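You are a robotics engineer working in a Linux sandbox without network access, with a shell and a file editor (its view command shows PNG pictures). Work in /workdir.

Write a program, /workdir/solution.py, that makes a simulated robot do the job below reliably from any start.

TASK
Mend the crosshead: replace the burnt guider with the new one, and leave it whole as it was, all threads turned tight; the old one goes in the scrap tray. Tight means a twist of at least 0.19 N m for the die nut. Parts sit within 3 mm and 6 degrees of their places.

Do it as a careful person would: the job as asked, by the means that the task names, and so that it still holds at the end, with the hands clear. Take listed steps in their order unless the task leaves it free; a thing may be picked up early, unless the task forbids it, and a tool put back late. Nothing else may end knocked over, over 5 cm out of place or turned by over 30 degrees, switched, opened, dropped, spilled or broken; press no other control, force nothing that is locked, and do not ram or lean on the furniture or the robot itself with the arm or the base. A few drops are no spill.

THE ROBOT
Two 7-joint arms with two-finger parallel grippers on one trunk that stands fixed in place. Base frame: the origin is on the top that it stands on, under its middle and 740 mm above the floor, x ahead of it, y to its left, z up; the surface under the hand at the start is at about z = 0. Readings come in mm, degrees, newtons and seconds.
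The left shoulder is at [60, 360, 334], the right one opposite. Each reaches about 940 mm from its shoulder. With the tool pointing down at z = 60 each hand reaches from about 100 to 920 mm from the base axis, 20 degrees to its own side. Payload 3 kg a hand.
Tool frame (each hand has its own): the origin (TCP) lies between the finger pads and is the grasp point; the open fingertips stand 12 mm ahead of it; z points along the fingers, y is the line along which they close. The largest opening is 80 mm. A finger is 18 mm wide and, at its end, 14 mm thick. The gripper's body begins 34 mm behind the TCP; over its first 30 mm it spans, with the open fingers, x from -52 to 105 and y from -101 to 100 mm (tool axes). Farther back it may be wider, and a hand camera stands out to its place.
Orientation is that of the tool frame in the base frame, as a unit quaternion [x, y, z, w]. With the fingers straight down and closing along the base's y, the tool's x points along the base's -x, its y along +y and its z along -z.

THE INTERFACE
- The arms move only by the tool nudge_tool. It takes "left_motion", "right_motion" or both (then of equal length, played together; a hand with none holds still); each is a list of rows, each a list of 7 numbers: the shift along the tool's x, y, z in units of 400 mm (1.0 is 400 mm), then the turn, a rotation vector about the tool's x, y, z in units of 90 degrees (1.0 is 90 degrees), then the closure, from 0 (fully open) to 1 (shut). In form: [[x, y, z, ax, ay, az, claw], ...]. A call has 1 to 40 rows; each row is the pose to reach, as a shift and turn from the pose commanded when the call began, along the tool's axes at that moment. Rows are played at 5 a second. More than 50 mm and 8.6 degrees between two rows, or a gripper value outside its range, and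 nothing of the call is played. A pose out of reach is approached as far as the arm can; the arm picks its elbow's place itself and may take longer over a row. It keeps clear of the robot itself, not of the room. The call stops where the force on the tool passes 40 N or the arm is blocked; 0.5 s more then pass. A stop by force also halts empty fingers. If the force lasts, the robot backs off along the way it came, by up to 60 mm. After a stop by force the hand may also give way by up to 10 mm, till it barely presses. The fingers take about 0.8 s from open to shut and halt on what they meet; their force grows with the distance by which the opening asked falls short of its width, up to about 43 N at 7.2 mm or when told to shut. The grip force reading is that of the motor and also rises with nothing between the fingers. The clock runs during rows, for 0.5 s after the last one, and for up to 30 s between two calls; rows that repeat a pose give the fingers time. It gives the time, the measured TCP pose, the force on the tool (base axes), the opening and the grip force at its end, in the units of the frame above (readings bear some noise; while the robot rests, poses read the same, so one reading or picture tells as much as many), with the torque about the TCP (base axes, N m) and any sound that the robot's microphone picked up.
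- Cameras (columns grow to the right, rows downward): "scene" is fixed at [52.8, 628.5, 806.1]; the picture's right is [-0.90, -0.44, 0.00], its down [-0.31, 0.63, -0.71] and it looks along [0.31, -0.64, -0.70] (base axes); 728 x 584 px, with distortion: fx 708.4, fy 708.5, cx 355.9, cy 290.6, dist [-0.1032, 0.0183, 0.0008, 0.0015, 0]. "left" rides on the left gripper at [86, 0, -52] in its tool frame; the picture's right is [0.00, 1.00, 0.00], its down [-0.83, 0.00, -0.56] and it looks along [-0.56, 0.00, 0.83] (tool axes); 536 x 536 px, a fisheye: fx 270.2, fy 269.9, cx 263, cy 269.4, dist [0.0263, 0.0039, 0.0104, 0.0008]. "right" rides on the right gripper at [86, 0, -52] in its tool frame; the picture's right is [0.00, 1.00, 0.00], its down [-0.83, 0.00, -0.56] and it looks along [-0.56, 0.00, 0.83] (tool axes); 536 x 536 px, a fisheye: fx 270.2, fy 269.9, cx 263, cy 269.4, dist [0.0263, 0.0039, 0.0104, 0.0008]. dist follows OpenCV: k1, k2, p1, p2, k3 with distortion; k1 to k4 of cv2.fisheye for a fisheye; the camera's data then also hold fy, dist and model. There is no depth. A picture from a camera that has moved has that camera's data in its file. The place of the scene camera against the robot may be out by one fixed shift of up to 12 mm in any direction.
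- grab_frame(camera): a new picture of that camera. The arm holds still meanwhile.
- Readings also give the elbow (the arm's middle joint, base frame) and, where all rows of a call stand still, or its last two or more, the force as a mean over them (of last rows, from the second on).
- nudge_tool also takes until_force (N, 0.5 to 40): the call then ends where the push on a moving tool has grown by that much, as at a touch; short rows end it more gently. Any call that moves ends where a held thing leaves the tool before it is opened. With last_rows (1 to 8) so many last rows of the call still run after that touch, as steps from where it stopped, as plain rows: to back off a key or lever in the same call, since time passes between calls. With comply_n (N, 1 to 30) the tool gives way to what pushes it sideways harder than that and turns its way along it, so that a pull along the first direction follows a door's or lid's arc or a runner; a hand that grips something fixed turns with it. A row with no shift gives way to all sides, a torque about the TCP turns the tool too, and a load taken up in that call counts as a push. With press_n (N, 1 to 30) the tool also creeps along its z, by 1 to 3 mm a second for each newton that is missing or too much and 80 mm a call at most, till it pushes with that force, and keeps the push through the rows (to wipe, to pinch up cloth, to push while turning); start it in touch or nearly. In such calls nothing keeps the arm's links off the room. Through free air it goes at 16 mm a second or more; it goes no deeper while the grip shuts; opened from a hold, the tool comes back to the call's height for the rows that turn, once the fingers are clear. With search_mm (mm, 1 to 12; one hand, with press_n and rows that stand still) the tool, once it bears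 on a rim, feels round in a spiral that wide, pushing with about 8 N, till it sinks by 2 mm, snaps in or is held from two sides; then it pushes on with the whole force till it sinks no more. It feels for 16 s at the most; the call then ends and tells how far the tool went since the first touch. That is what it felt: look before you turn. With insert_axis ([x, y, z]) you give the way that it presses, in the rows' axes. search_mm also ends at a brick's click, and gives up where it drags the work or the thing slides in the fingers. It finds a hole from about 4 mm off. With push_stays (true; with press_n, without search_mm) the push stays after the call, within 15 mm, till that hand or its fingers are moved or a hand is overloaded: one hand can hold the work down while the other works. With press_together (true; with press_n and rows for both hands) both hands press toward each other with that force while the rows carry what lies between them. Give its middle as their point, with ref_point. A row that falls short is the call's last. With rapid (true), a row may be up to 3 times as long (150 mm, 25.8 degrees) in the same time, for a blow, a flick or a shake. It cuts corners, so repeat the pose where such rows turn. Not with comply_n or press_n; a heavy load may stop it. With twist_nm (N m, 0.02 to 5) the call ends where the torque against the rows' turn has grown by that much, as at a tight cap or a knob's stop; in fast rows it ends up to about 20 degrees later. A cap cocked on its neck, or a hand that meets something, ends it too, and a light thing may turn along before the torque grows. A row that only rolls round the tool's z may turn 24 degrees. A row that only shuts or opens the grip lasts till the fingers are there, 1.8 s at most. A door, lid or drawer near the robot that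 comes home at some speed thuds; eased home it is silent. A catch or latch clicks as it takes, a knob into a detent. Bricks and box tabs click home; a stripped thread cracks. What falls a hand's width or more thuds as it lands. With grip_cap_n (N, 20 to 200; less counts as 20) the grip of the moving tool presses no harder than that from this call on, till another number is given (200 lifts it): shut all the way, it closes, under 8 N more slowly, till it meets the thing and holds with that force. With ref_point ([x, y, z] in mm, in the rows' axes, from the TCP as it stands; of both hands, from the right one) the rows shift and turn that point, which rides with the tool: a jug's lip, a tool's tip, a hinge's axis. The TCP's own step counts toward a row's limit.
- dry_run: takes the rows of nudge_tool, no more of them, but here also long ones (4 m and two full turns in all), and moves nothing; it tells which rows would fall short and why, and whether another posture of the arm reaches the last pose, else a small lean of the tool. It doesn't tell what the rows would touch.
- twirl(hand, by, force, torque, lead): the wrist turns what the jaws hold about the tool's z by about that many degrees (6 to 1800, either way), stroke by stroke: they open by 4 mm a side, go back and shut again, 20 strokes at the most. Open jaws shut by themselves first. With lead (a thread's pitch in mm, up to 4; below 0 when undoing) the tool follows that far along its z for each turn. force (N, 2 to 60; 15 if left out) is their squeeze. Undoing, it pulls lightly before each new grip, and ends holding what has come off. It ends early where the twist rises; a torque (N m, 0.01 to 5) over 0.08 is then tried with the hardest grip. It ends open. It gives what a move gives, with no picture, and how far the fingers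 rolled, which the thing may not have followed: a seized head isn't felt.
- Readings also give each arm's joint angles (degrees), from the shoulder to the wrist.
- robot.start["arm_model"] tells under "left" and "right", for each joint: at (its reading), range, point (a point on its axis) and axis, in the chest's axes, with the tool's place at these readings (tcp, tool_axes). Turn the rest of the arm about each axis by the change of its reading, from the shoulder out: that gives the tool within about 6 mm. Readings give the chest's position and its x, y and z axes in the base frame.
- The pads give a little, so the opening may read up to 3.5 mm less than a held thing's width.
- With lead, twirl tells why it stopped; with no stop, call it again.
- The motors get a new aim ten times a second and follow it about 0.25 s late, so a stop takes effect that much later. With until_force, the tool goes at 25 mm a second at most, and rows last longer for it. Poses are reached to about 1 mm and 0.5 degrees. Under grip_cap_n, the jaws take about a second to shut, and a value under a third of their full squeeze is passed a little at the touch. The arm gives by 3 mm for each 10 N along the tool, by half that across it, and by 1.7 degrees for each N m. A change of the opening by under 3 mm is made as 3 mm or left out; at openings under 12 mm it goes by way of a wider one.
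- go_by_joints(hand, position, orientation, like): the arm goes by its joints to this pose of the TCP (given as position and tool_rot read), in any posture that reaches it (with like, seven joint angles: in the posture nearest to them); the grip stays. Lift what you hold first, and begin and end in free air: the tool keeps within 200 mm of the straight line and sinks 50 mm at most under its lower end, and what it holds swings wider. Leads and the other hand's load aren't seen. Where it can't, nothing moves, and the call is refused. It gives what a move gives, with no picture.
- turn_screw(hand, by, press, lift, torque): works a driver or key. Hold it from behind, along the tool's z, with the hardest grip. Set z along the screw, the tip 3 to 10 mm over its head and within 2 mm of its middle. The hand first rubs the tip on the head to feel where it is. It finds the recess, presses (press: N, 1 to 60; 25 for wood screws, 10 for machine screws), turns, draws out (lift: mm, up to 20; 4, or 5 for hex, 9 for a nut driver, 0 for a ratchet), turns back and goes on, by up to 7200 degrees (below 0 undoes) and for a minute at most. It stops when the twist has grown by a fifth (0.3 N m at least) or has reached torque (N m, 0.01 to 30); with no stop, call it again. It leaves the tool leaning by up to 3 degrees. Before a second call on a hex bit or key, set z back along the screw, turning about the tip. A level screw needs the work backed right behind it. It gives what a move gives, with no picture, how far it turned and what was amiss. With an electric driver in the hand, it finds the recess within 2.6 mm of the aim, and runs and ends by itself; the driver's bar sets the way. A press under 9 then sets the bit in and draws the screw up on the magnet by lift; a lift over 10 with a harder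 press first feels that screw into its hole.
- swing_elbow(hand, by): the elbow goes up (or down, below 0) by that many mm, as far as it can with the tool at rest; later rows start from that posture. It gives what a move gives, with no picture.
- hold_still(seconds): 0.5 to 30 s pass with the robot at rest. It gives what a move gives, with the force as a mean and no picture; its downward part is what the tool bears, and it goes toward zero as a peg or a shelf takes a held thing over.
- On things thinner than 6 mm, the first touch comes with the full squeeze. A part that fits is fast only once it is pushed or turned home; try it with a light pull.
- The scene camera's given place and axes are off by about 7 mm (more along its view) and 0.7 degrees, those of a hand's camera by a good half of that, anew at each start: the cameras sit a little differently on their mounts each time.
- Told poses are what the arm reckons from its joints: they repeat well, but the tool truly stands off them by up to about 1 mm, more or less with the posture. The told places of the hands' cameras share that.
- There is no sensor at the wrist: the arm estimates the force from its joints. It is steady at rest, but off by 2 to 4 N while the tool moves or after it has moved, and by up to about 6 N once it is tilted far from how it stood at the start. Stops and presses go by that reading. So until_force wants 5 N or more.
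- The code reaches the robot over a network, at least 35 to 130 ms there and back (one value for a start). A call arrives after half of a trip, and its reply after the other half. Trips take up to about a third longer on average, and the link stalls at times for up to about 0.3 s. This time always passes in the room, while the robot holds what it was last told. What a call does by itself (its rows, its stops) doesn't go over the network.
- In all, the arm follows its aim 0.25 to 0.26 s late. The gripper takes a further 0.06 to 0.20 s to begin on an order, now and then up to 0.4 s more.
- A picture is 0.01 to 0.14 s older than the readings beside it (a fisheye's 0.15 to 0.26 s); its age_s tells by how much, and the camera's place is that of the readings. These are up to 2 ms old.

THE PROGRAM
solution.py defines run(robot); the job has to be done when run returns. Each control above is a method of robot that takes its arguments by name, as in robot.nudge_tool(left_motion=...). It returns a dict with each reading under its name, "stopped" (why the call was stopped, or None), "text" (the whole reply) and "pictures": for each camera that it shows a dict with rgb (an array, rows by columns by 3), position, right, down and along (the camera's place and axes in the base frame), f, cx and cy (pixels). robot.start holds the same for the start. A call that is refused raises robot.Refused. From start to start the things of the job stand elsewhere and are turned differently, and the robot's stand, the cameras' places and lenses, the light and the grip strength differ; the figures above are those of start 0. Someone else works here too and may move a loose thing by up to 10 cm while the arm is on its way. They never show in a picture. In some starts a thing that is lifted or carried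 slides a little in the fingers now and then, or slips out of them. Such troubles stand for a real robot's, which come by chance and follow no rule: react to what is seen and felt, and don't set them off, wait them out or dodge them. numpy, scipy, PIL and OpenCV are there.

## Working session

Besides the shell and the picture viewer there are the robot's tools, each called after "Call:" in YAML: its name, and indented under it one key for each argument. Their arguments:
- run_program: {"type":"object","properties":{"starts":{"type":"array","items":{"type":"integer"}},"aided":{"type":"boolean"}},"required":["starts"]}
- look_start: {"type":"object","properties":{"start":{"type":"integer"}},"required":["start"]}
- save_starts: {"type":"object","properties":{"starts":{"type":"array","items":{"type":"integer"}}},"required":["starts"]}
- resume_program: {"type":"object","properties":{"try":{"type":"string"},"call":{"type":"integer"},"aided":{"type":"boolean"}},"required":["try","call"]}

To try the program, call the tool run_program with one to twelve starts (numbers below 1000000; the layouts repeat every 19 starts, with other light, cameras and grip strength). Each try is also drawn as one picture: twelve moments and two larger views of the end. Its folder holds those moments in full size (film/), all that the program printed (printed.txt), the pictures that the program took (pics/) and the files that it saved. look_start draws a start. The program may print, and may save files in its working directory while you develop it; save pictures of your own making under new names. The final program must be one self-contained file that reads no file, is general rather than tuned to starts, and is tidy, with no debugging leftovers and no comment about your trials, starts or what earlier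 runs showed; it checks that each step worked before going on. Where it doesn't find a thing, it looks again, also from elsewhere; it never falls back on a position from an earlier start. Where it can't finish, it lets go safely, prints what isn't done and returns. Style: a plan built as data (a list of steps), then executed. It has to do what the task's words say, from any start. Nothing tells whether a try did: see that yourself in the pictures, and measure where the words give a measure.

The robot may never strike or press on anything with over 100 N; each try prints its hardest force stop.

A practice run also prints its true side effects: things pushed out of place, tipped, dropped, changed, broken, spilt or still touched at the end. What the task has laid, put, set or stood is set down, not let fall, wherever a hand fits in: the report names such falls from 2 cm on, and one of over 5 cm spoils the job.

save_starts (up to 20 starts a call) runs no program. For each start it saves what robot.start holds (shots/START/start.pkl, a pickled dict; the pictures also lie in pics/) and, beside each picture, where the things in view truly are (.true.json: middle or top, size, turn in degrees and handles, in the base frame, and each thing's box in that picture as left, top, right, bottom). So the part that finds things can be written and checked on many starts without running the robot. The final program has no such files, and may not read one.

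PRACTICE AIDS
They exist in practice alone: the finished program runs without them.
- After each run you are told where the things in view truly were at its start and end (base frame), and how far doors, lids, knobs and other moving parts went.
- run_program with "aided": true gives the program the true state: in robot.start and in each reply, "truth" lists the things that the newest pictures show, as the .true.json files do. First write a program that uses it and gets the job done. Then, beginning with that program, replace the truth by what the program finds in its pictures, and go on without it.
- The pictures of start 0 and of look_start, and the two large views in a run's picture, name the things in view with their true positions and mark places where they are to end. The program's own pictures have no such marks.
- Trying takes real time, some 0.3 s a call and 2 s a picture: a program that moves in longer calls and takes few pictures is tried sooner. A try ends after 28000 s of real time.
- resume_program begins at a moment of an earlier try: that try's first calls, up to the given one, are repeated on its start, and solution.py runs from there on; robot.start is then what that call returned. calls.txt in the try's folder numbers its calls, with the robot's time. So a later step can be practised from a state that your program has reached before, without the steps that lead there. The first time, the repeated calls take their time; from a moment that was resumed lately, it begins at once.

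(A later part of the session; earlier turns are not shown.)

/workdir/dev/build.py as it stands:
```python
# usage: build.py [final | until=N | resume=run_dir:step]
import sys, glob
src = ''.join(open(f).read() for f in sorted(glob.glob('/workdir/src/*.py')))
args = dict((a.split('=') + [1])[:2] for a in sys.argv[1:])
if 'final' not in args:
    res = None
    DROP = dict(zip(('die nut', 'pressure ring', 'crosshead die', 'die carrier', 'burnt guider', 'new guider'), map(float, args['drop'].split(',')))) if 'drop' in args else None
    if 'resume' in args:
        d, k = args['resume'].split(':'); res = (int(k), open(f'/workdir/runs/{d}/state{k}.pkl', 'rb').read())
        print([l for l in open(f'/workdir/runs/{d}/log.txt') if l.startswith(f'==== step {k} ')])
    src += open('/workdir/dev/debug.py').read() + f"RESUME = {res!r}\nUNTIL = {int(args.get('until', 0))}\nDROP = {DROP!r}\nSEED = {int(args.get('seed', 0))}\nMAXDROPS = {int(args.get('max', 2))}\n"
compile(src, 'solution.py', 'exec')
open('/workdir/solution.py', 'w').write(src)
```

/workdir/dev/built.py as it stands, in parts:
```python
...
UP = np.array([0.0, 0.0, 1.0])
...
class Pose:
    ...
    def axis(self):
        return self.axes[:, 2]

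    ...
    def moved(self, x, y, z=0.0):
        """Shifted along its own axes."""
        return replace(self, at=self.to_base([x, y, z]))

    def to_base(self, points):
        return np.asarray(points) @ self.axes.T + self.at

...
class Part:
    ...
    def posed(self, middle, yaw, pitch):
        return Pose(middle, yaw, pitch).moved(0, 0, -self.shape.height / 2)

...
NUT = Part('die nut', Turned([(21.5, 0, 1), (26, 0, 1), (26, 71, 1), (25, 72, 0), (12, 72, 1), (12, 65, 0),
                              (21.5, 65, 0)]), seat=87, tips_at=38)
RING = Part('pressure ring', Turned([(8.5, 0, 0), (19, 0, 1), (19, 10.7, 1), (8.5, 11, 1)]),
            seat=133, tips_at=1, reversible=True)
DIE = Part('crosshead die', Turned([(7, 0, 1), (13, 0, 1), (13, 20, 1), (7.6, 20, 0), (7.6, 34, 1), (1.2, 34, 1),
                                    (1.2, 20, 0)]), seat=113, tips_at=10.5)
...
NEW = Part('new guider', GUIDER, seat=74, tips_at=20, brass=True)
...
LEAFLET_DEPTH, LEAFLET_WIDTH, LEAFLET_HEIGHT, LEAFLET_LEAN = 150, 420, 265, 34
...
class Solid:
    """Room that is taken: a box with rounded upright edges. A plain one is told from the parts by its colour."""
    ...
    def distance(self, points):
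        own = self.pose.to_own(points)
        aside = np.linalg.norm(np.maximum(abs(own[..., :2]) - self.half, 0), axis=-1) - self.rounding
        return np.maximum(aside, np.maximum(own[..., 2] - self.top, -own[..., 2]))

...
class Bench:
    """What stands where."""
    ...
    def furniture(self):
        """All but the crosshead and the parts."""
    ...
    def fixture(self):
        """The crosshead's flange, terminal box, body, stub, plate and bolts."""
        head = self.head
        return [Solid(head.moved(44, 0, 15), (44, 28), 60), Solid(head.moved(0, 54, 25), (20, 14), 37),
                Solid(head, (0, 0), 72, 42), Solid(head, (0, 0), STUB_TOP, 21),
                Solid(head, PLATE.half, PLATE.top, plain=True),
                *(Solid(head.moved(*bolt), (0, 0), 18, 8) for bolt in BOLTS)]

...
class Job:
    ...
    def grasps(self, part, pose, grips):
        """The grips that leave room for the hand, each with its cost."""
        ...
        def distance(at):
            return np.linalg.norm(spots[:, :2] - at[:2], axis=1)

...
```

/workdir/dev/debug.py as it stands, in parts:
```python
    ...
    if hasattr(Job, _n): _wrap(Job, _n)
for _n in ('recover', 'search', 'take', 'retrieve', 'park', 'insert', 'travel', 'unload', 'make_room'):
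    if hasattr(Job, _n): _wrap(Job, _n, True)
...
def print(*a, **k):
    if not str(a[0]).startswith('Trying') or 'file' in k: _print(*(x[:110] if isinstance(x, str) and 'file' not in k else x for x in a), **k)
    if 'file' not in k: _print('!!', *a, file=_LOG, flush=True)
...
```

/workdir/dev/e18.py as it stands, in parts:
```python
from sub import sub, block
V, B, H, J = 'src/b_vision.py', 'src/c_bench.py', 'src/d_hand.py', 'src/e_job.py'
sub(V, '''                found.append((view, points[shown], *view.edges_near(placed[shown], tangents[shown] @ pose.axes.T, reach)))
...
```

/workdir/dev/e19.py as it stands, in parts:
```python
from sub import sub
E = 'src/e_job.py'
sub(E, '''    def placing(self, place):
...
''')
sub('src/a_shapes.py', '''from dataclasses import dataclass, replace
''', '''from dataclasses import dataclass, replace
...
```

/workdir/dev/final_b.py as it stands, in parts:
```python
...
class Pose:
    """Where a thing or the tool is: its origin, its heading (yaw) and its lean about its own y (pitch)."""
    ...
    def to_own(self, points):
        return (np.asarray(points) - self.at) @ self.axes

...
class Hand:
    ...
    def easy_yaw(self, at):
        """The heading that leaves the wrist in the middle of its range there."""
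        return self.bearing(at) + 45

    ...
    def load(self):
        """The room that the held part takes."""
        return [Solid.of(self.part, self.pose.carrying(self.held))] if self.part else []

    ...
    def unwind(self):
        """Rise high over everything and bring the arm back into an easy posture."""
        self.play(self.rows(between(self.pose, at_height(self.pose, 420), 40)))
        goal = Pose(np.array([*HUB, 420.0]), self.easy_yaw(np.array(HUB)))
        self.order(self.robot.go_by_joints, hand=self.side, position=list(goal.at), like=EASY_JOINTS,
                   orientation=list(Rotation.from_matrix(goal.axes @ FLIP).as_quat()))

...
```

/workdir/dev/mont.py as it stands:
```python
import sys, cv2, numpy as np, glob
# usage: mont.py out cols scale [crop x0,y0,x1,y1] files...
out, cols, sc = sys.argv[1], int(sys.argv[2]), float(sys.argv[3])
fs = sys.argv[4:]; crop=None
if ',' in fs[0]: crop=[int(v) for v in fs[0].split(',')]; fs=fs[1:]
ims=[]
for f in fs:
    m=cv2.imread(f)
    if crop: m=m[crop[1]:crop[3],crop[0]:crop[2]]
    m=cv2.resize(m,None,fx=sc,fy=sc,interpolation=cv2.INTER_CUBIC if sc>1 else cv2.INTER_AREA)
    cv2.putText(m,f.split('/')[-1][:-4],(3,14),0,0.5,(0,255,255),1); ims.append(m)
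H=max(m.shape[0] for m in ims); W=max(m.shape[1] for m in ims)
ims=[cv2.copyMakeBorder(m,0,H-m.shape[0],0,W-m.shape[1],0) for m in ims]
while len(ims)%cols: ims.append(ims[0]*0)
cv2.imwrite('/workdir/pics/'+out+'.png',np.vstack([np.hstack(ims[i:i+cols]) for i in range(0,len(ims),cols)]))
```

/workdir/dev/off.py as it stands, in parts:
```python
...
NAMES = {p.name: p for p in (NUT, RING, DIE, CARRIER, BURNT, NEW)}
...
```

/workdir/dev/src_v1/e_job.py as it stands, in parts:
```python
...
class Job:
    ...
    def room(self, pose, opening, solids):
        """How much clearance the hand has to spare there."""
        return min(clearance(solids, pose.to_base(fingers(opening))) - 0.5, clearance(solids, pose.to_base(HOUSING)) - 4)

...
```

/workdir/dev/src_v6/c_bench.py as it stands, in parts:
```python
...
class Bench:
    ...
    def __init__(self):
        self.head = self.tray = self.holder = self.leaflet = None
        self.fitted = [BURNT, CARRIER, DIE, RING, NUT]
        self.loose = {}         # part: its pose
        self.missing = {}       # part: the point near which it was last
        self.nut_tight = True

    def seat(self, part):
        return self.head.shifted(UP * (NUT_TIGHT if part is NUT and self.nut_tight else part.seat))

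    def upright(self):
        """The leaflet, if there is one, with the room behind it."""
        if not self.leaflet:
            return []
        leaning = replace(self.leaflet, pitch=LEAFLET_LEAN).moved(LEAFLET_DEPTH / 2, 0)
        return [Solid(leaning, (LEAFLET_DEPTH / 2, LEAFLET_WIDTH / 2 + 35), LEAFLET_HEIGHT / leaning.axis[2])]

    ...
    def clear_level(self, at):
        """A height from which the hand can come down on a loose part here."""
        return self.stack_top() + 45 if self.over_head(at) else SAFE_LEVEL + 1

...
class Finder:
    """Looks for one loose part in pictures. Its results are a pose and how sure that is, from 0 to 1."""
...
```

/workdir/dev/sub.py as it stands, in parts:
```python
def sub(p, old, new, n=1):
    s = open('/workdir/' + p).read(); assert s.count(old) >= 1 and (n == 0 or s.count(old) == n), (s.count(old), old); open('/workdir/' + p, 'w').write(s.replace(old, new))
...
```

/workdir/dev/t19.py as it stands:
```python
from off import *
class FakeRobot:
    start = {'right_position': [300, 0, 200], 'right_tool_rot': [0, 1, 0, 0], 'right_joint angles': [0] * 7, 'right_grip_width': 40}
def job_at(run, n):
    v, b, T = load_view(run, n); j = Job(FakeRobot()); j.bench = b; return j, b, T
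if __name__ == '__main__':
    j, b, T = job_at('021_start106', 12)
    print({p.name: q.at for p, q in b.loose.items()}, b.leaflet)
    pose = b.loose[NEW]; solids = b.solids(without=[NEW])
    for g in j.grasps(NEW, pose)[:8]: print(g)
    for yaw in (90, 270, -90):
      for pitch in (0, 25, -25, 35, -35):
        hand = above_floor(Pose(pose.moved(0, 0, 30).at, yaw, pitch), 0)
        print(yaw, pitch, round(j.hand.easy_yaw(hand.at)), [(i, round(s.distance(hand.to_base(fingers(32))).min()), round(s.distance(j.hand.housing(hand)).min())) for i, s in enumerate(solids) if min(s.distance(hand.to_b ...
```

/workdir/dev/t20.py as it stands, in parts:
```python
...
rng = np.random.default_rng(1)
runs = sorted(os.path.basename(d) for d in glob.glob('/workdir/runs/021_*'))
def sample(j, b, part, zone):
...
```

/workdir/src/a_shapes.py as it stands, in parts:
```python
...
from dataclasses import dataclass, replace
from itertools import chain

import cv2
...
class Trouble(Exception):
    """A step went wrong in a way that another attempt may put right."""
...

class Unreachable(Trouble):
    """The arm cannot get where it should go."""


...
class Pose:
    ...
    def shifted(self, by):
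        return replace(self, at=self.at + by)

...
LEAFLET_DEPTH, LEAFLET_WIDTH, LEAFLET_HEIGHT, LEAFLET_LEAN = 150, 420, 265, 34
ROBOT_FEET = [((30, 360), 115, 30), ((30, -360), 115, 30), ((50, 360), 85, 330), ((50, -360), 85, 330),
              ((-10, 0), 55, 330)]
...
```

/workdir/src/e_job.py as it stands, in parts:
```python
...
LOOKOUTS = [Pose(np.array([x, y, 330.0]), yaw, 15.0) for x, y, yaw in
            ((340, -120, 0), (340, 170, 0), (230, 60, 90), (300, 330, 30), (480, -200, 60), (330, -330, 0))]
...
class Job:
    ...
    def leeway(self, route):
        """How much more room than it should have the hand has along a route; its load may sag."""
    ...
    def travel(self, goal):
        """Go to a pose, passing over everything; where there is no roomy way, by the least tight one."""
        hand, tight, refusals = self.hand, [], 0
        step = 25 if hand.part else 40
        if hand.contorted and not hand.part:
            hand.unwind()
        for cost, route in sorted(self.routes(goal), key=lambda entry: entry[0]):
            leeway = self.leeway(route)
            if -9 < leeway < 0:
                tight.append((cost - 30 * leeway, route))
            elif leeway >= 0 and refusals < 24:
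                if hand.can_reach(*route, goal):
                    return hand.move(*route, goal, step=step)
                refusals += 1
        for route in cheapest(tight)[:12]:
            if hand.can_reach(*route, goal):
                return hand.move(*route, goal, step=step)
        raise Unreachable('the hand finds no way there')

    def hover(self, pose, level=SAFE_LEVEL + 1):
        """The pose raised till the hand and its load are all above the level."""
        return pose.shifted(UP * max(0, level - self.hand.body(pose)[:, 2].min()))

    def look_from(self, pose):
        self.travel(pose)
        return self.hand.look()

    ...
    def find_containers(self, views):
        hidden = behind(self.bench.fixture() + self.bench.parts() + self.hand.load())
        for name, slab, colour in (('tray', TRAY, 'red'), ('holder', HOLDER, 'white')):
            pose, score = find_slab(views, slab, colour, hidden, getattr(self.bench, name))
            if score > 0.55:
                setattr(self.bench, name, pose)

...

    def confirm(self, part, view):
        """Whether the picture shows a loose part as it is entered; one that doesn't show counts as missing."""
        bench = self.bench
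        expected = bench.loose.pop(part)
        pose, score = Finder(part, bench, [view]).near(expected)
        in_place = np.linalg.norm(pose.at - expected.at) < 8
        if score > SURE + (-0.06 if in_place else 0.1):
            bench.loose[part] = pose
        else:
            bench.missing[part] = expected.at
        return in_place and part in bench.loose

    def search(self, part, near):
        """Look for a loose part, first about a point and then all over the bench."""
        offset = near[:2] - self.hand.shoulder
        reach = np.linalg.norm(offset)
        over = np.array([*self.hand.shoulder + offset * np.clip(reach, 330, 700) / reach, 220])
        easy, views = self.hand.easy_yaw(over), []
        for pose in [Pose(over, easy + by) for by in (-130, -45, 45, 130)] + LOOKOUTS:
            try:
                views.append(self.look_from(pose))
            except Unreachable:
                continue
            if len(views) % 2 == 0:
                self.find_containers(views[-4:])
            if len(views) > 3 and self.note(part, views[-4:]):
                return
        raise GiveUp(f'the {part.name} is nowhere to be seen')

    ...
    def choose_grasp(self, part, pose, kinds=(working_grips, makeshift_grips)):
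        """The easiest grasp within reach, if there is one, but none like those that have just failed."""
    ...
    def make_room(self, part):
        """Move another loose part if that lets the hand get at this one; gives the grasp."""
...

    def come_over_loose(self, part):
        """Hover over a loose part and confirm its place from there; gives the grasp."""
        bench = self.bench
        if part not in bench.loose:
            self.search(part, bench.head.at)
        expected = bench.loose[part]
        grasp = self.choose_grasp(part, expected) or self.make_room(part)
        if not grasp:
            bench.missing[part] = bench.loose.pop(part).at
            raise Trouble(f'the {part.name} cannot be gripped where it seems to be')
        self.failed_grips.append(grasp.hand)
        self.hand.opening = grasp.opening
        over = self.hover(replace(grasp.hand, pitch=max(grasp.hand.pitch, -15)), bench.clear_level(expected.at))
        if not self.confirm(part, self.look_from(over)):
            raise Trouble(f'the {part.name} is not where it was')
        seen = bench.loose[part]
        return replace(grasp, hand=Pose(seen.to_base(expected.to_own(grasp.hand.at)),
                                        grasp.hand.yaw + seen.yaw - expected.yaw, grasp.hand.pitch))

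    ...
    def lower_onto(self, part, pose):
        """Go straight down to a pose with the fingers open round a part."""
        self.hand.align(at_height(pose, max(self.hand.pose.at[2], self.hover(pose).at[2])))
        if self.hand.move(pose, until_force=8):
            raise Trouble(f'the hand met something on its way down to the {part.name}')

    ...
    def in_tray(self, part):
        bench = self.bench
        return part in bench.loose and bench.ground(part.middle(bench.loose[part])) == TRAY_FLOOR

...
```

```bash
cd /workdir; P=runs/050_start767/pics; python dev/mont.py a 4 0.6 $P/{081,102,123,143,197,206,215,237,246,254,271,305}_right.png; python - <<'EOF'
import json,glob,numpy as np
for run,lo,hi in (('050_start767',60,345),('050_start765',60,300)):
  print(run)
  for f in sorted(glob.glob(f'/workdir/runs/{run}/pics/*_right.json')):
    n=int(f.split('/')[-1][:3])
    if not lo<=n<=hi: continue
    d=json.load(open(f)); R=np.array([d['right'],d['down'],d['along']]); T=np.array([[0,1,0],[-.83,0,-.56],[-.56,0,.83]])
    M=R.T@T  # tool axes in base
    tcp=np.array(d['position'])-M@[86,0,-52]; M=M@np.diag([-1,1,-1])
    print(n,tcp.round(0),'yaw',round(np.degrees(np.arctan2(-M[0,1],M[1,1]))),'pitch',round(np.degrees(np.arctan2(-M[2,0],M[2,2]))))
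EOF
```

```text
050_start767
67 [444. -70. 131.] yaw 90 pitch 0
81 [205. 150. 178.] yaw 120 pitch 0
90 [325.  21.  94.] yaw 60 pitch 0
102 [204. 151. 180.] yaw 120 pitch 0
111 [ 446. -173.  104.] yaw 75 pitch 0
123 [206. 151. 155.] yaw 120 pitch 0
133 [ 534. -114.  113.] yaw 120 pitch 0
143 [204. 151. 155.] yaw 120 pitch 0
152 [ 301. -115.  141.] yaw 60 pitch 0
160 [ 300. -116.   93.] yaw 60 pitch 0
164 [192.  63.  94.] yaw 105 pitch -15
173 [205. 151. 144.] yaw 120 pitch -15
184 [204. 150. 153.] yaw 121 pitch 0
189 [ 535. -113.   92.] yaw 120 pitch 0
197 [ 536. -116.   93.] yaw 105 pitch 0
206 [ 536. -116.   93.] yaw 150 pitch 0
215 [204. 149. 173.] yaw 120 pitch 0
224 [204. 151. 154.] yaw 120 pitch 0
228 [ 446. -175.   94.] yaw 75 pitch 0
237 [ 445. -175.   94.] yaw 60 pitch 0
246 [ 445. -175.   93.] yaw 90 pitch 0
254 [ 445. -175.   93.] yaw 105 pitch 0
263 [ 445. -175.   93.] yaw 120 pitch 0
271 [ 445. -175.   93.] yaw 135 pitch 0
280 [ 445. -175.   93.] yaw 45 pitch 0
288 [ 444. -176.   93.] yaw -45 pitch 0
296 [ 445. -175.   93.] yaw 30 pitch 0
305 [ 445. -175.   95.] yaw 90 pitch -15
313 [204. 150. 169.] yaw 120 pitch -15
324 [205. 150. 175.] yaw 120 pitch 0
328 [325.  21.  92.] yaw 61 pitch 0
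337 [205. 152. 181.] yaw 120 pitch 0
345 [205. 151. 177.] yaw 120 pitch 0
050_start765
66 [160.  64. 131.] yaw 120 pitch 0
80 [305. 149. 178.] yaw 105 pitch 0
90 [161. -40.  93.] yaw 120 pitch 0
104 [306. 148. 178.] yaw 105 pitch 0
118 [507. -86. 219.] yaw -53 pitch 0
122 [505. -85. 220.] yaw 31 pitch 0
125 [506. -85. 220.] yaw 122 pitch 0
128 [506. -85. 220.] yaw -153 pitch 0
133 [305. 148. 156.] yaw 105 pitch 0
142 [596. -70. 111.] yaw 90 pitch 0
153 [306. 149. 156.] yaw 105 pitch 0
162 [363. -89. 143.] yaw 120 pitch 0
170 [365. -89.  93.] yaw 120 pitch 0
174 [301.  34.  93.] yaw 105 pitch 0
183 [306. 148. 142.] yaw 105 pitch 0
191 [306. 149. 153.] yaw 105 pitch 0
196 [596. -71.  92.] yaw 90 pitch 0
205 [306. 149. 175.] yaw 105 pitch 0
214 [306. 149. 154.] yaw 105 pitch 0
218 [507. -84.  92.] yaw 90 pitch 0
229 [507. -84. 220.] yaw -53 pitch 0
232 [509. -84. 220.] yaw 32 pitch 0
236 [509. -84. 220.] yaw 122 pitch 0
239 [508. -84. 219.] yaw -153 pitch 0
244 [506. -83.  93.] yaw 90 pitch 0
249 [506. -84. 220.] yaw -53 pitch 0
252 [507. -83. 219.] yaw 32 pitch 0
256 [507. -83. 220.] yaw 122 pitch 0
259 [506. -82. 220.] yaw -154 pitch 0
265 [554. -10. 228.] yaw -50 pitch 0
268 [552. -13. 212.] yaw 35 pitch 2
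271 [553. -10. 220.] yaw 125 pitch 0
275 [554. -11. 220.] yaw -150 pitch 0
279 [ 340. -119.  330.] yaw 0 pitch 15
285 [553. -11. 220.] yaw -50 pitch 0
288 [553. -11. 220.] yaw 35 pitch 0
291 [554. -11. 219.] yaw 125 pitch 0
294 [552. -10. 220.] yaw -150 pitch 0
300 [554. -11. 220.] yaw -50 pitch 0
```

View /workdir/pics/a.png

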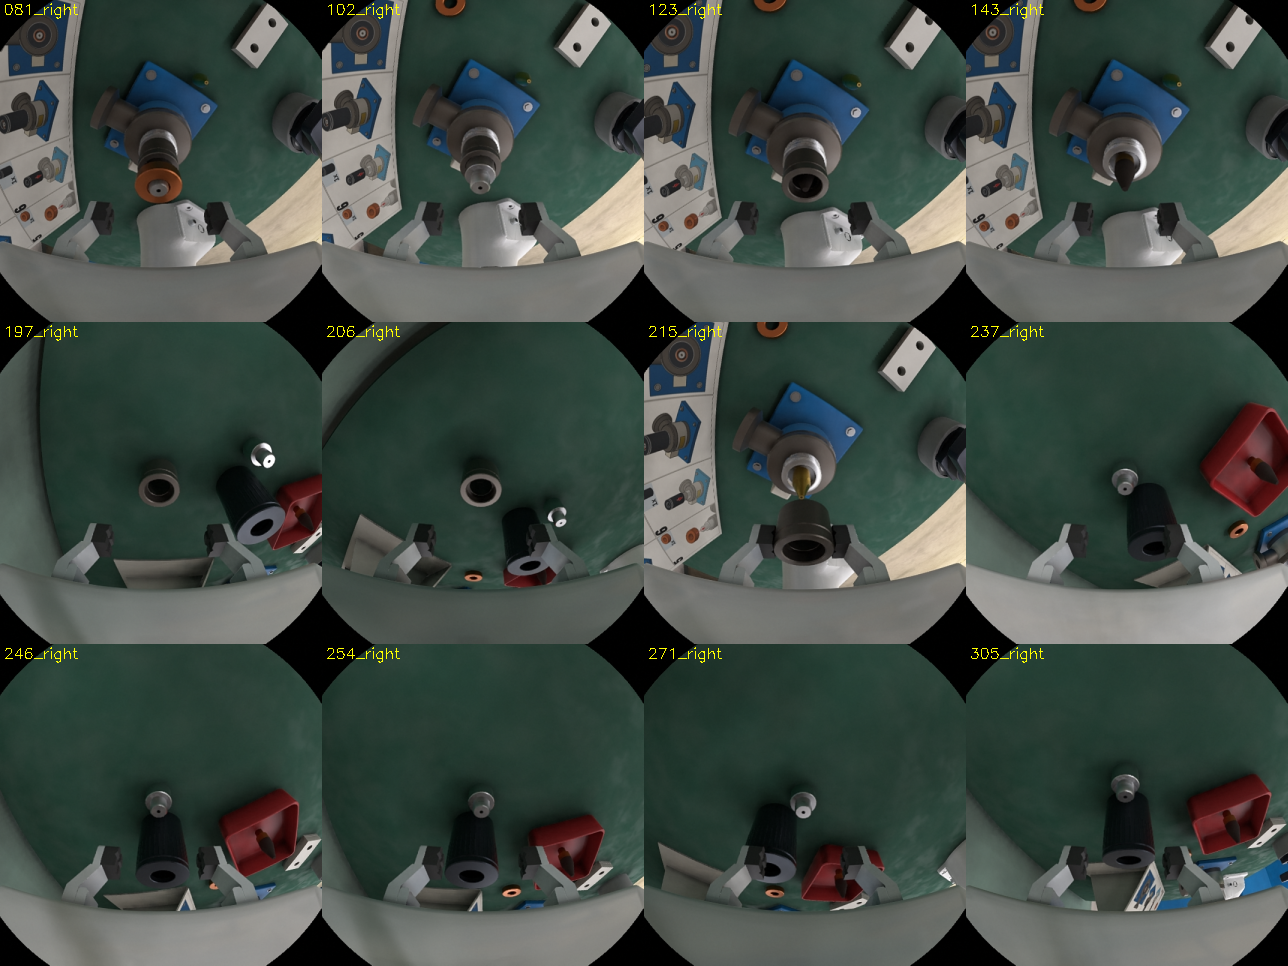

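```bash
cd /workdir/dev; cat > t32.py <<'EOF'
from off import *
rows=[]
for d in sorted(glob.glob('/workdir/runs/0[3-4]*')):
    try: D = pickle.load(open(d + '/view07.pkl', 'rb'))
    except Exception: continue
    s, T = D['state'], D['truth']
    if 'leaflet' not in T or not s['leaflet'] or len(s['fitted'])<4: continue
    L = Pose(*s['leaflet']); t = T['leaflet']
    true = Pose(np.array([*t['centre'][:2], 0]), t['yaw'] + 90)
    own = true.to_own(L.at)
    rows.append((int(d.split('start')[-1]) % 19, d.split('/')[-1], own[0], own[1], (L.yaw - true.yaw + 90) % 180 - 90, t['size']))
for k in range(19):
    r = [x for x in rows if x[0] == k]
    if r: print(k, len(r), 'depth', np.round([min(x[2] for x in r), max(x[2] for x in r)]), 'lateral', np.round(sorted(x[3] for x in r)), 'yaw', np.round([min(x[4] for x in r), max(x[4] for x in r)]), r[0][5])
EOF
python t32.py
```

```text
0 2 depth [-94. -91.] lateral [-4. -1.] yaw [1. 1.] [420.0, 193.0, 265.0]
1 8 depth [-95. -92.] lateral [-4. -4. -4.  2.  2.  5.  5.  5.] yaw [0. 0.] [420.0, 193.0, 265.0]
2 3 depth [-94. -92.] lateral [ 4.  4. 14.] yaw [-1. -1.] [420.0, 193.0, 265.0]
3 4 depth [-93. -92.] lateral [-5. -2.  1.  4.] yaw [1. 1.] [420.0, 193.0, 265.0]
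4 3 depth [-94. -94.] lateral [-4. -4. -1.] yaw [0. 0.] [420.0, 193.0, 265.0]
5 3 depth [-93. -91.] lateral [-4.  5.  5.] yaw [1. 1.] [420.0, 193.0, 265.0]
6 3 depth [-95. -92.] lateral [2. 2. 2.] yaw [-1. -1.] [420.0, 193.0, 265.0]
7 2 depth [-95. -93.] lateral [ 4. 11.] yaw [-1. -1.] [420.0, 193.0, 265.0]
8 4 depth [-94. -93.] lateral [-3. -3. -3.  0.] yaw [0. 0.] [420.0, 193.0, 265.0]
9 3 depth [-95. -93.] lateral [ 7. 10. 26.] yaw [-1. -1.] [420.0, 193.0, 265.0]
10 2 depth [-91. -91.] lateral [-5. -4.] yaw [1. 1.] [420.0, 193.0, 265.0]
11 6 depth [-94. -94.] lateral [-6. -4. -4. -4.  2.  2.] yaw [-1.  0.] [420.0, 193.0, 265.0]
12 5 depth [-93. -92.] lateral [-2. -0.  1.  1. 10.] yaw [0. 0.] [420.0, 193.0, 265.0]
13 2 depth [-95. -95.] lateral [-6. -6.] yaw [0. 0.] [420.0, 193.0, 265.0]
14 2 depth [-94. -92.] lateral [-3.  9.] yaw [0. 0.] [420.0, 193.0, 265.0]
15 14 depth [-94. -92.] lateral [-9. -9. -9. -9. -9. -3.  0.  3.  3.  3.  6.  6.  6.  9.] yaw [0. 0.] [420.0, 193.0, 265.0]
16 4 depth [-95. -93.] lateral [ 1.  2.  2. 13.] yaw [0. 0.] [420.0, 193.0, 265.0]
17 3 depth [-94. -93.] lateral [-2.  4.  6.] yaw [0. 0.] [420.0, 193.0, 265.0]
18 2 depth [-94. -94.] lateral [3. 4.] yaw [1. 1.] [420.0, 193.0, 265.0]
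```

```bash
cd /workdir; P=runs/050_start765/pics; python dev/mont.py a 4 0.6 $P/{003,006,010,013,016,244,265,268,271,275,285,288}_right.png
```

```text
(no output)
```

View /workdir/pics/a.png

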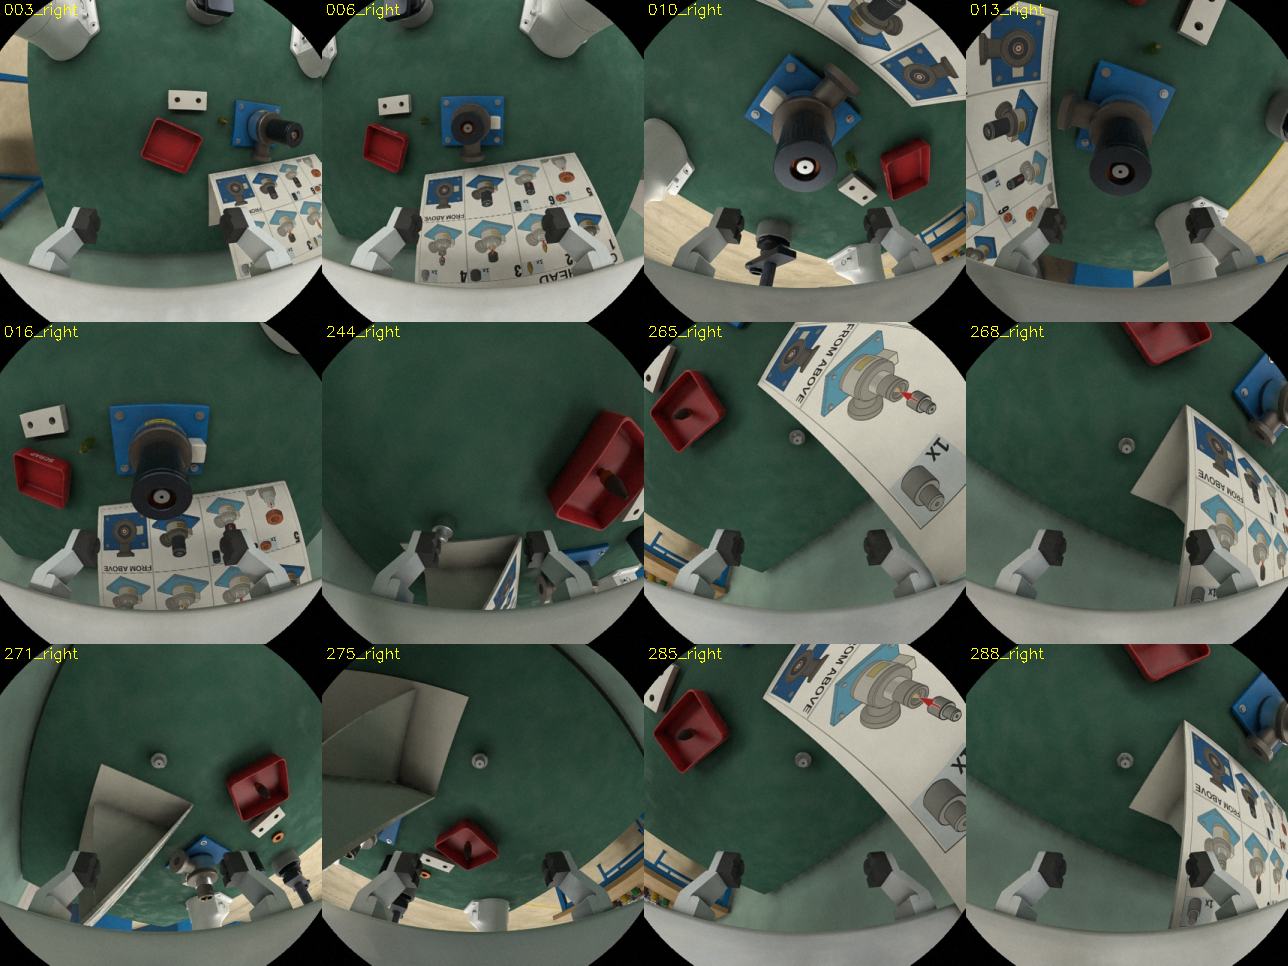

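```bash
cd /workdir/dev; cat > t33.py <<'EOF'
from t19 import *
import built, sys
from multiprocessing import Pool
runs = sorted(os.path.basename(d) for d in glob.glob('/workdir/runs/021_*'))
def upright(margin):
    def f(self):
        leaning = replace(self.leaflet, pitch=LEAFLET_LEAN).moved(LEAFLET_DEPTH / 2, 0)
        return [Solid(leaning, (LEAFLET_DEPTH / 2, LEAFLET_WIDTH / 2 + margin), LEAFLET_HEIGHT / leaning.axis[2])]
    return f
def has(j, part, pose):
    for k, grips in enumerate((working_grips, makeshift_grips)):
        if any(True for _ in j.grasps(part, pose, grips)): return k
    return 2
def one(a):
    name, lies, gap = a; part = NAMES[name]; rng = np.random.default_rng(1); res = {m: [0, 0, 0] for m in (35, 12, 0)}
    for run in runs[::3]:
        j, b, T = job_at(run, 8); b.loose = {}; b.fitted = [NEW]
        for _ in range(4):
            at = b.leaflet.to_base([rng.uniform(-20, 200), -210 - gap - part.shape.radius, 0])
            pose = part.posed(at + UP * part.shape.radius, rng.uniform(0, 360), 90) if lies else Pose(at)
            if min(s.distance(pose.to_base(part.shape.hull)).min() for s in b.furniture()[:-1] + b.fixture()) < 5: continue
            for m in res:
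                Bench.upright = upright(m); res[m][has(j, part, pose)] += 1
    return a, res
if __name__ == '__main__':
    with Pool(4) as p:
        for a, r in p.imap(one, [(n.name, l, g) for n in (DIE, RING, NUT) for l in (0, 1) for g in (10, 25, 40, 60, 80)]): print(a, r, flush=True)
EOF
nproc; time python t33.py
```

```text
2
('crosshead die', 0, 10) {35: [1, 0, 15], 12: [2, 0, 14], 0: [4, 2, 10]}
('crosshead die', 0, 25) {35: [2, 0, 14], 12: [4, 2, 10], 0: [11, 0, 5]}
('crosshead die', 0, 40) {35: [4, 1, 11], 12: [11, 0, 5], 0: [11, 5, 0]}
('crosshead die', 0, 60) {35: [11, 0, 5], 12: [13, 3, 0], 0: [16, 0, 0]}
('crosshead die', 0, 80) {35: [13, 3, 0], 12: [16, 0, 0], 0: [16, 0, 0]}
('crosshead die', 1, 10) {35: [0, 3, 13], 12: [0, 4, 12], 0: [1, 7, 8]}
('crosshead die', 1, 25) {35: [0, 4, 12], 12: [1, 8, 7], 0: [1, 11, 4]}
('crosshead die', 1, 40) {35: [1, 5, 10], 12: [1, 11, 4], 0: [2, 14, 0]}
('crosshead die', 1, 60) {35: [1, 11, 4], 12: [2, 14, 0], 0: [2, 14, 0]}
('crosshead die', 1, 80) {35: [2, 14, 0], 12: [3, 13, 0], 0: [5, 11, 0]}
('pressure ring', 0, 10) {35: [1, 1, 14], 12: [2, 1, 13], 0: [4, 1, 11]}
('pressure ring', 0, 25) {35: [2, 0, 14], 12: [5, 1, 10], 0: [11, 0, 5]}
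('pressure ring', 0, 40) {35: [2, 3, 11], 12: [11, 4, 1], 0: [13, 3, 0]}
('pressure ring', 0, 60) {35: [9, 2, 5], 12: [13, 3, 0], 0: [16, 0, 0]}
('pressure ring', 0, 80) {35: [13, 3, 0], 12: [16, 0, 0], 0: [16, 0, 0]}
('pressure ring', 1, 10) {35: [0, 2, 14], 12: [1, 6, 9], 0: [1, 7, 8]}
('pressure ring', 1, 25) {35: [0, 4, 12], 12: [1, 7, 8], 0: [2, 11, 3]}
('pressure ring', 1, 40) {35: [1, 6, 9], 12: [3, 13, 0], 0: [3, 13, 0]}
('pressure ring', 1, 60) {35: [2, 11, 3], 12: [3, 13, 0], 0: [4, 12, 0]}
('pressure ring', 1, 80) {35: [3, 13, 0], 12: [5, 11, 0], 0: [7, 9, 0]}
('die nut', 0, 10) {35: [3, 1, 12], 12: [5, 6, 5], 0: [13, 1, 2]}
('die nut', 0, 25) {35: [5, 1, 10], 12: [11, 3, 2], 0: [12, 4, 0]}
('die nut', 0, 40) {35: [8, 5, 3], 12: [12, 4, 0], 0: [16, 0, 0]}
('die nut', 0, 60) {35: [11, 5, 0], 12: [16, 0, 0], 0: [16, 0, 0]}
('die nut', 0, 80) {35: [16, 0, 0], 12: [16, 0, 0], 0: [16, 0, 0]}
('die nut', 1, 10) {35: [0, 3, 13], 12: [1, 5, 10], 0: [1, 10, 5]}
('die nut', 1, 25) {35: [1, 4, 11], 12: [2, 9, 5], 0: [3, 11, 2]}
('die nut', 1, 40) {35: [1, 6, 8], 12: [3, 11, 1], 0: [3, 12, 0]}
('die nut', 1, 60) {35: [3, 11, 2], 12: [4, 12, 0], 0: [5, 11, 0]}
('die nut', 1, 80) {35: [3, 13, 0], 12: [6, 10, 0], 0: [8, 8, 0]}
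real	2m32.794s
user	5m1.560s
sys	0m1.176s
```

```bash
cd /workdir/dev; cat > e20.py <<'EOF'
from sub import sub
E = 'src/e_job.py'
sub('src/a_shapes.py', 'from itertools import chain\n', 'from itertools import chain, islice\n')
sub('src/a_shapes.py', '''class Unreachable(Trouble):
''', '''class Blocked(Trouble):
    """The hand has met something where there should be room."""


class Unreachable(Trouble):
''')
sub('src/a_shapes.py', '''ROBOT_FEET = ''', '''BERTHS = (35, 15, 0)    # the room that is kept at the leaflet's sides: as a rule, and at a pinch
ROBOT_FEET = ''')
sub('src/c_bench.py', '''        self.nut_tight = True

''', '''        self.nut_tight = True
        self.berth = BERTHS[0]

''')
sub('src/c_bench.py', "(LEAFLET_DEPTH / 2, LEAFLET_WIDTH / 2 + 35)", "(LEAFLET_DEPTH / 2, LEAFLET_WIDTH / 2 + self.berth)")
sub(E, '''    def confirm(self, part, view):
        """Whether the picture shows a loose part as it is entered; one that doesn't show counts as missing."""
        bench = self.bench
        expected = bench.loose.pop(part)
        pose, score = Finder(part, bench, [view]).near(expected)
''', '''    def confirm(self, part, *views):
        """Whether the pictures show a loose part as it is entered; one that doesn't show counts as missing."""
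        bench = self.bench
        expected = bench.loose.pop(part)
        pose, score = Finder(part, bench, views).near(expected)
''')
sub(E, '''    def search(self, part, near):
        """Look for a loose part, first about a point and then all over the bench."""
        offset = near[:2] - self.hand.shoulder
        reach = np.linalg.norm(offset)
        over = np.array([*self.hand.shoulder + offset * np.clip(reach, 330, 700) / reach, 220])
        easy, views = self.hand.easy_yaw(over), []
        for pose in [Pose(over, easy + by) for by in (-130, -45, 45, 130)] + LOOKOUTS:
            try:
                views.append(self.look_from(pose))
            except Unreachable:
                continue
            if len(views) % 2 == 0:
''', '''    def look_around(self, near):
        """Pictures from four sides above a point, and then from all over the bench."""
        offset = near[:2] - self.hand.shoulder
        reach = np.linalg.norm(offset)
        over = np.array([*self.hand.shoulder + offset * np.clip(reach, 330, 700) / reach, 220])
        for pose in [Pose(over, self.hand.easy_yaw(over) + by) for by in (-130, -45, 45, 130)] + LOOKOUTS:
            while self.leeway([pose]) < 0:
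                pose = pose.shifted(UP * 15)
            try:
                yield self.look_from(pose)
            except Unreachable:
                continue

    def take_stock(self):
        """Check on the things near the hand, as one of them may have been moved into its way."""
        near = self.hand.pose.at
        views = list(islice(self.look_around(near), 4))
        if not views:
            return
        self.find_containers(views)
        for part, pose in list(self.bench.loose.items()):
            if np.linalg.norm((pose.at - near)[:2]) < 230 and not self.in_tray(part):
                self.confirm(part, *views)

    def search(self, part, near):
        """Look for a loose part, first about a point and then all over the bench."""
        views = []
        for view in self.look_around(near):
            views.append(view)
            if len(views) % 2 == 0:
''')
sub(E, '''    def come_over_loose(self, part):
''', '''    def edge_in(self, part):
        """The grasp for a loose part, with as wide a berth to the leaflet as it allows."""
        bench = self.bench
        for berth in BERTHS:
            bench.berth = berth
            if grasp := self.choose_grasp(part, bench.loose[part]) or self.make_room(part):
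                return grasp
        bench.berth, bench.missing[part] = BERTHS[0], bench.loose.pop(part).at
        raise Trouble(f'the {part.name} cannot be gripped where it seems to be')

    def come_over_loose(self, part):
''')
sub(E, '''        expected = bench.loose[part]
        grasp = self.choose_grasp(part, expected) or self.make_room(part)
        if not grasp:
            bench.missing[part] = bench.loose.pop(part).at
            raise Trouble(f'the {part.name} cannot be gripped where it seems to be')
        self.failed_grips.append(grasp.hand)
        self.hand.opening = grasp.opening
        over = self.hover(replace(grasp.hand, pitch=max(grasp.hand.pitch, -15)), bench.clear_level(expected.at))
        if not self.confirm(part, self.look_from(over)):
''', '''        expected, grasp = bench.loose[part], self.edge_in(part)
        self.failed_grips.append(grasp.hand)
        self.hand.opening = grasp.opening
        steep, over = (self.hover(replace(grasp.hand, pitch=pitch), bench.clear_level(expected.at))
                       for pitch in (max(grasp.hand.pitch, -15), grasp.hand.pitch))
        if not self.confirm(part, self.look_from(steep if self.leeway([steep]) > -9 else over)):
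''')
sub(E, "raise Trouble(f'the hand met something on its way down to the {part.name}')", "raise Blocked(f'the hand met something on its way down to the {part.name}')")
sub(E, '''            hand.unwind()
        while bench.missing:
''', '''            hand.unwind()
        if isinstance(trouble, Blocked):
            self.take_stock()
        while bench.missing:
''')
EOF
python e20.py; cd ..; sed -i "s/'unload', 'make_room')/'unload', 'make_room', 'take_stock')/" dev/debug.py; python dev/build.py; awk 'length > 120' src/*.py; cat runs/050_start767/calls.txt | sed -n '183,200p'; cat runs/050_start765/calls.txt | sed -n '236,262p' | tr '\n' ';'
```

```text
183 324.6 s nudge_tool
184 326.4 s nudge_tool
185 328.8 s nudge_tool
186 330.9 s nudge_tool
187 332.0 s nudge_tool
188 333.2 s nudge_tool
189 333.3 s dry_run
190 334.7 s nudge_tool
191 334.8 s grab_frame
192 335.6 s dry_run
193 335.7 s dry_run
194 339.1 s nudge_tool
195 339.2 s grab_frame
196 340.4 s nudge_tool
197 344.1 s nudge_tool
198 345.1 s nudge_tool
199 346.5 s nudge_tool
200 347.2 s dry_run
236 453.0 s dry_run;237 456.8 s nudge_tool;238 457.0 s grab_frame;239 481.7 s dry_run;240 488.7 s nudge_tool;241 488.7 s grab_frame;242 518.0 s nudge_tool;243 518.9 s nudge_tool;244 519.3 s dry_run;245 521.8 s nudge_tool;246 521.9 s grab_frame;247 522.2 s dry_run;248 525.9 s nudge_tool;249 526.0 s grab_frame;250 527.5 s dry_run;251 531.5 s nudge_tool;252 531.6 s grab_frame;253 531.8 s dry_run;254 535.6 s nudge_tool;255 535.6 s grab_frame;256 565.8 s nudge_tool;257 566.7 s nudge_tool;258 567.2 s dry_run;259 575.4 s nudge_tool;260 575.4 s grab_frame;261 575.7 s dry_run;262 579.5 s nudge_tool;
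```

Call:
run_program:
  starts: [765,767]
  aided: true

```text
start 765: the program ran to its end; ended at 469 s after 289 calls; force stops 0; side effects: none; picture: runs/051_start765/film.png
truly, at the start (base frame, mm): new guider middle [301.0, 36.0, 25.0], turned -127.0 degrees; crosshead die middle [305.0, 150.0, 130.0], turned -90.0 degrees; pressure ring middle [305.0, 150.0, 139.0], turned -90.0 degrees; die nut middle [305.0, 150.0, 115.0], turned -90.0 degrees; scrap top [364.0, -88.0, 4.0], turned -112.0 degrees; leaflet middle [509.0, 241.0, 133.0], turned -81.0 degrees
truly, at the end (base frame, mm): new guider middle [305.0, 150.0, 99.0], turned -127.0 degrees; crosshead die middle [306.0, 149.0, 130.0], turned -86.0 degrees; pressure ring middle [306.0, 149.0, 139.0], turned -90.0 degrees; die nut middle [305.0, 150.0, 115.0], turned -106.0 degrees; burnt guider middle [365.0, -90.0, 29.0], turned -75.0 degrees; scrap top [364.0, -88.0, 4.0], turned -112.0 degrees; leaflet middle [509.0, 241.0, 133.0], turned -81.0 degrees; scrap tray middle [364.0, -88.0, 18.0], turned -112.0 degrees
The crosshead is mended.
cpu 47 calls 289 pics 33

start 767: the program ran to its end; ended at 566 s after 323 calls; force stops 0; side effects: none; picture: runs/051_start767/film.png
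truly, at the start (base frame, mm): new guider middle [193.0, 61.0, 25.0], turned 117.0 degrees; crosshead die middle [205.0, 150.0, 130.0], turned -90.0 degrees; pressure ring middle [205.0, 150.0, 139.0], turned -90.0 degrees; die nut middle [205.0, 150.0, 115.0], turned -90.0 degrees; scrap top [300.0, -116.0, 4.0], turned -59.0 degrees; leaflet middle [415.0, 261.0, 133.0], turned -73.0 degrees; scrap tray middle [300.0, -116.0, 18.0], turned -59.0 degrees
truly, at the end (base frame, mm): new guider middle [205.0, 150.0, 99.0], turned 132.0 degrees; crosshead die middle [205.0, 149.0, 130.0], turned -89.0 degrees; pressure ring middle [206.0, 149.0, 139.0], turned -60.0 degrees; die nut middle [205.0, 150.0, 115.0], turned -82.0 degrees; burnt guider middle [299.0, -117.0, 29.0], turned -150.0 degrees; scrap top [300.0, -116.0, 4.0], turned -59.0 degrees; leaflet middle [415.0, 261.0, 133.0], turned -73.0 degrees; scrap tray middle [300.0, -116.0, 18.0], turned -59.0 degrees
The crosshead is mended.
cpu 69 calls 323 pics 42
```

```bash
cd /workdir; python - <<'EOF'
import pickle
for r,k in (('051_start767',8),('051_start765',9)):
    print(pickle.load(open(f'runs/{r}/state{k}.pkl','rb'))['loose'])
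EOF
python dev/build.py resume=051_start767:8
```

```text
{'die nut': (array([444.69720446, -69.64201461,   0.        ]), np.float64(90.0), np.float64(0.0)), 'pressure ring': (array([324.77945178,  19.97604277,   0.        ]), np.float64(59.901940881039764), np.float64(0.0)), 'crosshead die': (array([ 445.03135972, -175.08428511,    0.        ]), np.float64(75.04622545662812), np.float64(0.0)), 'die carrier': (array([ 534.83366567, -115.1405384 ,    0.        ]), np.float64(120.41081498320062), np.float64(0.0)), 'burnt guider': (array([ 298.91589491, -115.98278826,    4.        ]), np.float64(60.0014059347394), np.float64(0.0))}
{'die nut': (array([160.33733161,  66.66777988,   0.        ]), np.float64(119.99802878436935), np.float64(0.0)), 'pressure ring': (array([159.72249104, -40.44763631,   0.        ]), np.float64(120.25440741511511), np.float64(0.0)), 'crosshead die': (array([504.65310965, -85.07438089,   0.        ]), np.float64(90.16208000793551), np.float64(0.0)), 'burnt guider': (array([365.1947055 , -90.04196402,   4.        ]), np.float64(120.09809863164377), np.float64(0.0))}
['==== step 8 fit the die carrier (after call 154, t 286.6)\n']
```

Call:
resume_program:
  try: "050_start767"
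  call: 191
  aided: true

```text
start 767: the program ran to its end; ended at 744 s after 194 calls; force stops 1, the hardest at 40 N; side effects: none; picture: runs/052_start767/film.png
truly, at the start (base frame, mm): new guider middle [193.0, 61.0, 25.0], turned 117.0 degrees; crosshead die middle [205.0, 150.0, 130.0], turned -90.0 degrees; pressure ring middle [205.0, 150.0, 139.0], turned -90.0 degrees; die nut middle [205.0, 150.0, 115.0], turned -90.0 degrees; scrap top [300.0, -116.0, 4.0], turned -59.0 degrees; leaflet middle [415.0, 261.0, 133.0], turned -73.0 degrees; scrap tray middle [300.0, -116.0, 18.0], turned -59.0 degrees
truly, at the end (base frame, mm): new guider middle [205.0, 150.0, 99.0], turned 132.0 degrees; crosshead die middle [206.0, 150.0, 130.0], turned -104.0 degrees; pressure ring middle [206.0, 150.0, 139.0], turned -89.0 degrees; die nut middle [205.0, 150.0, 115.0], turned -97.0 degrees; burnt guider middle [300.0, -118.0, 29.0], turned -150.0 degrees; scrap top [300.0, -116.0, 4.0], turned -59.0 degrees; leaflet middle [415.0, 261.0, 133.0], turned -73.0 degrees; scrap tray middle [300.0, -116.0, 18.0], turned -59.0 degrees
The crosshead is mended.
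cpu 126 calls 194 pics 30
```

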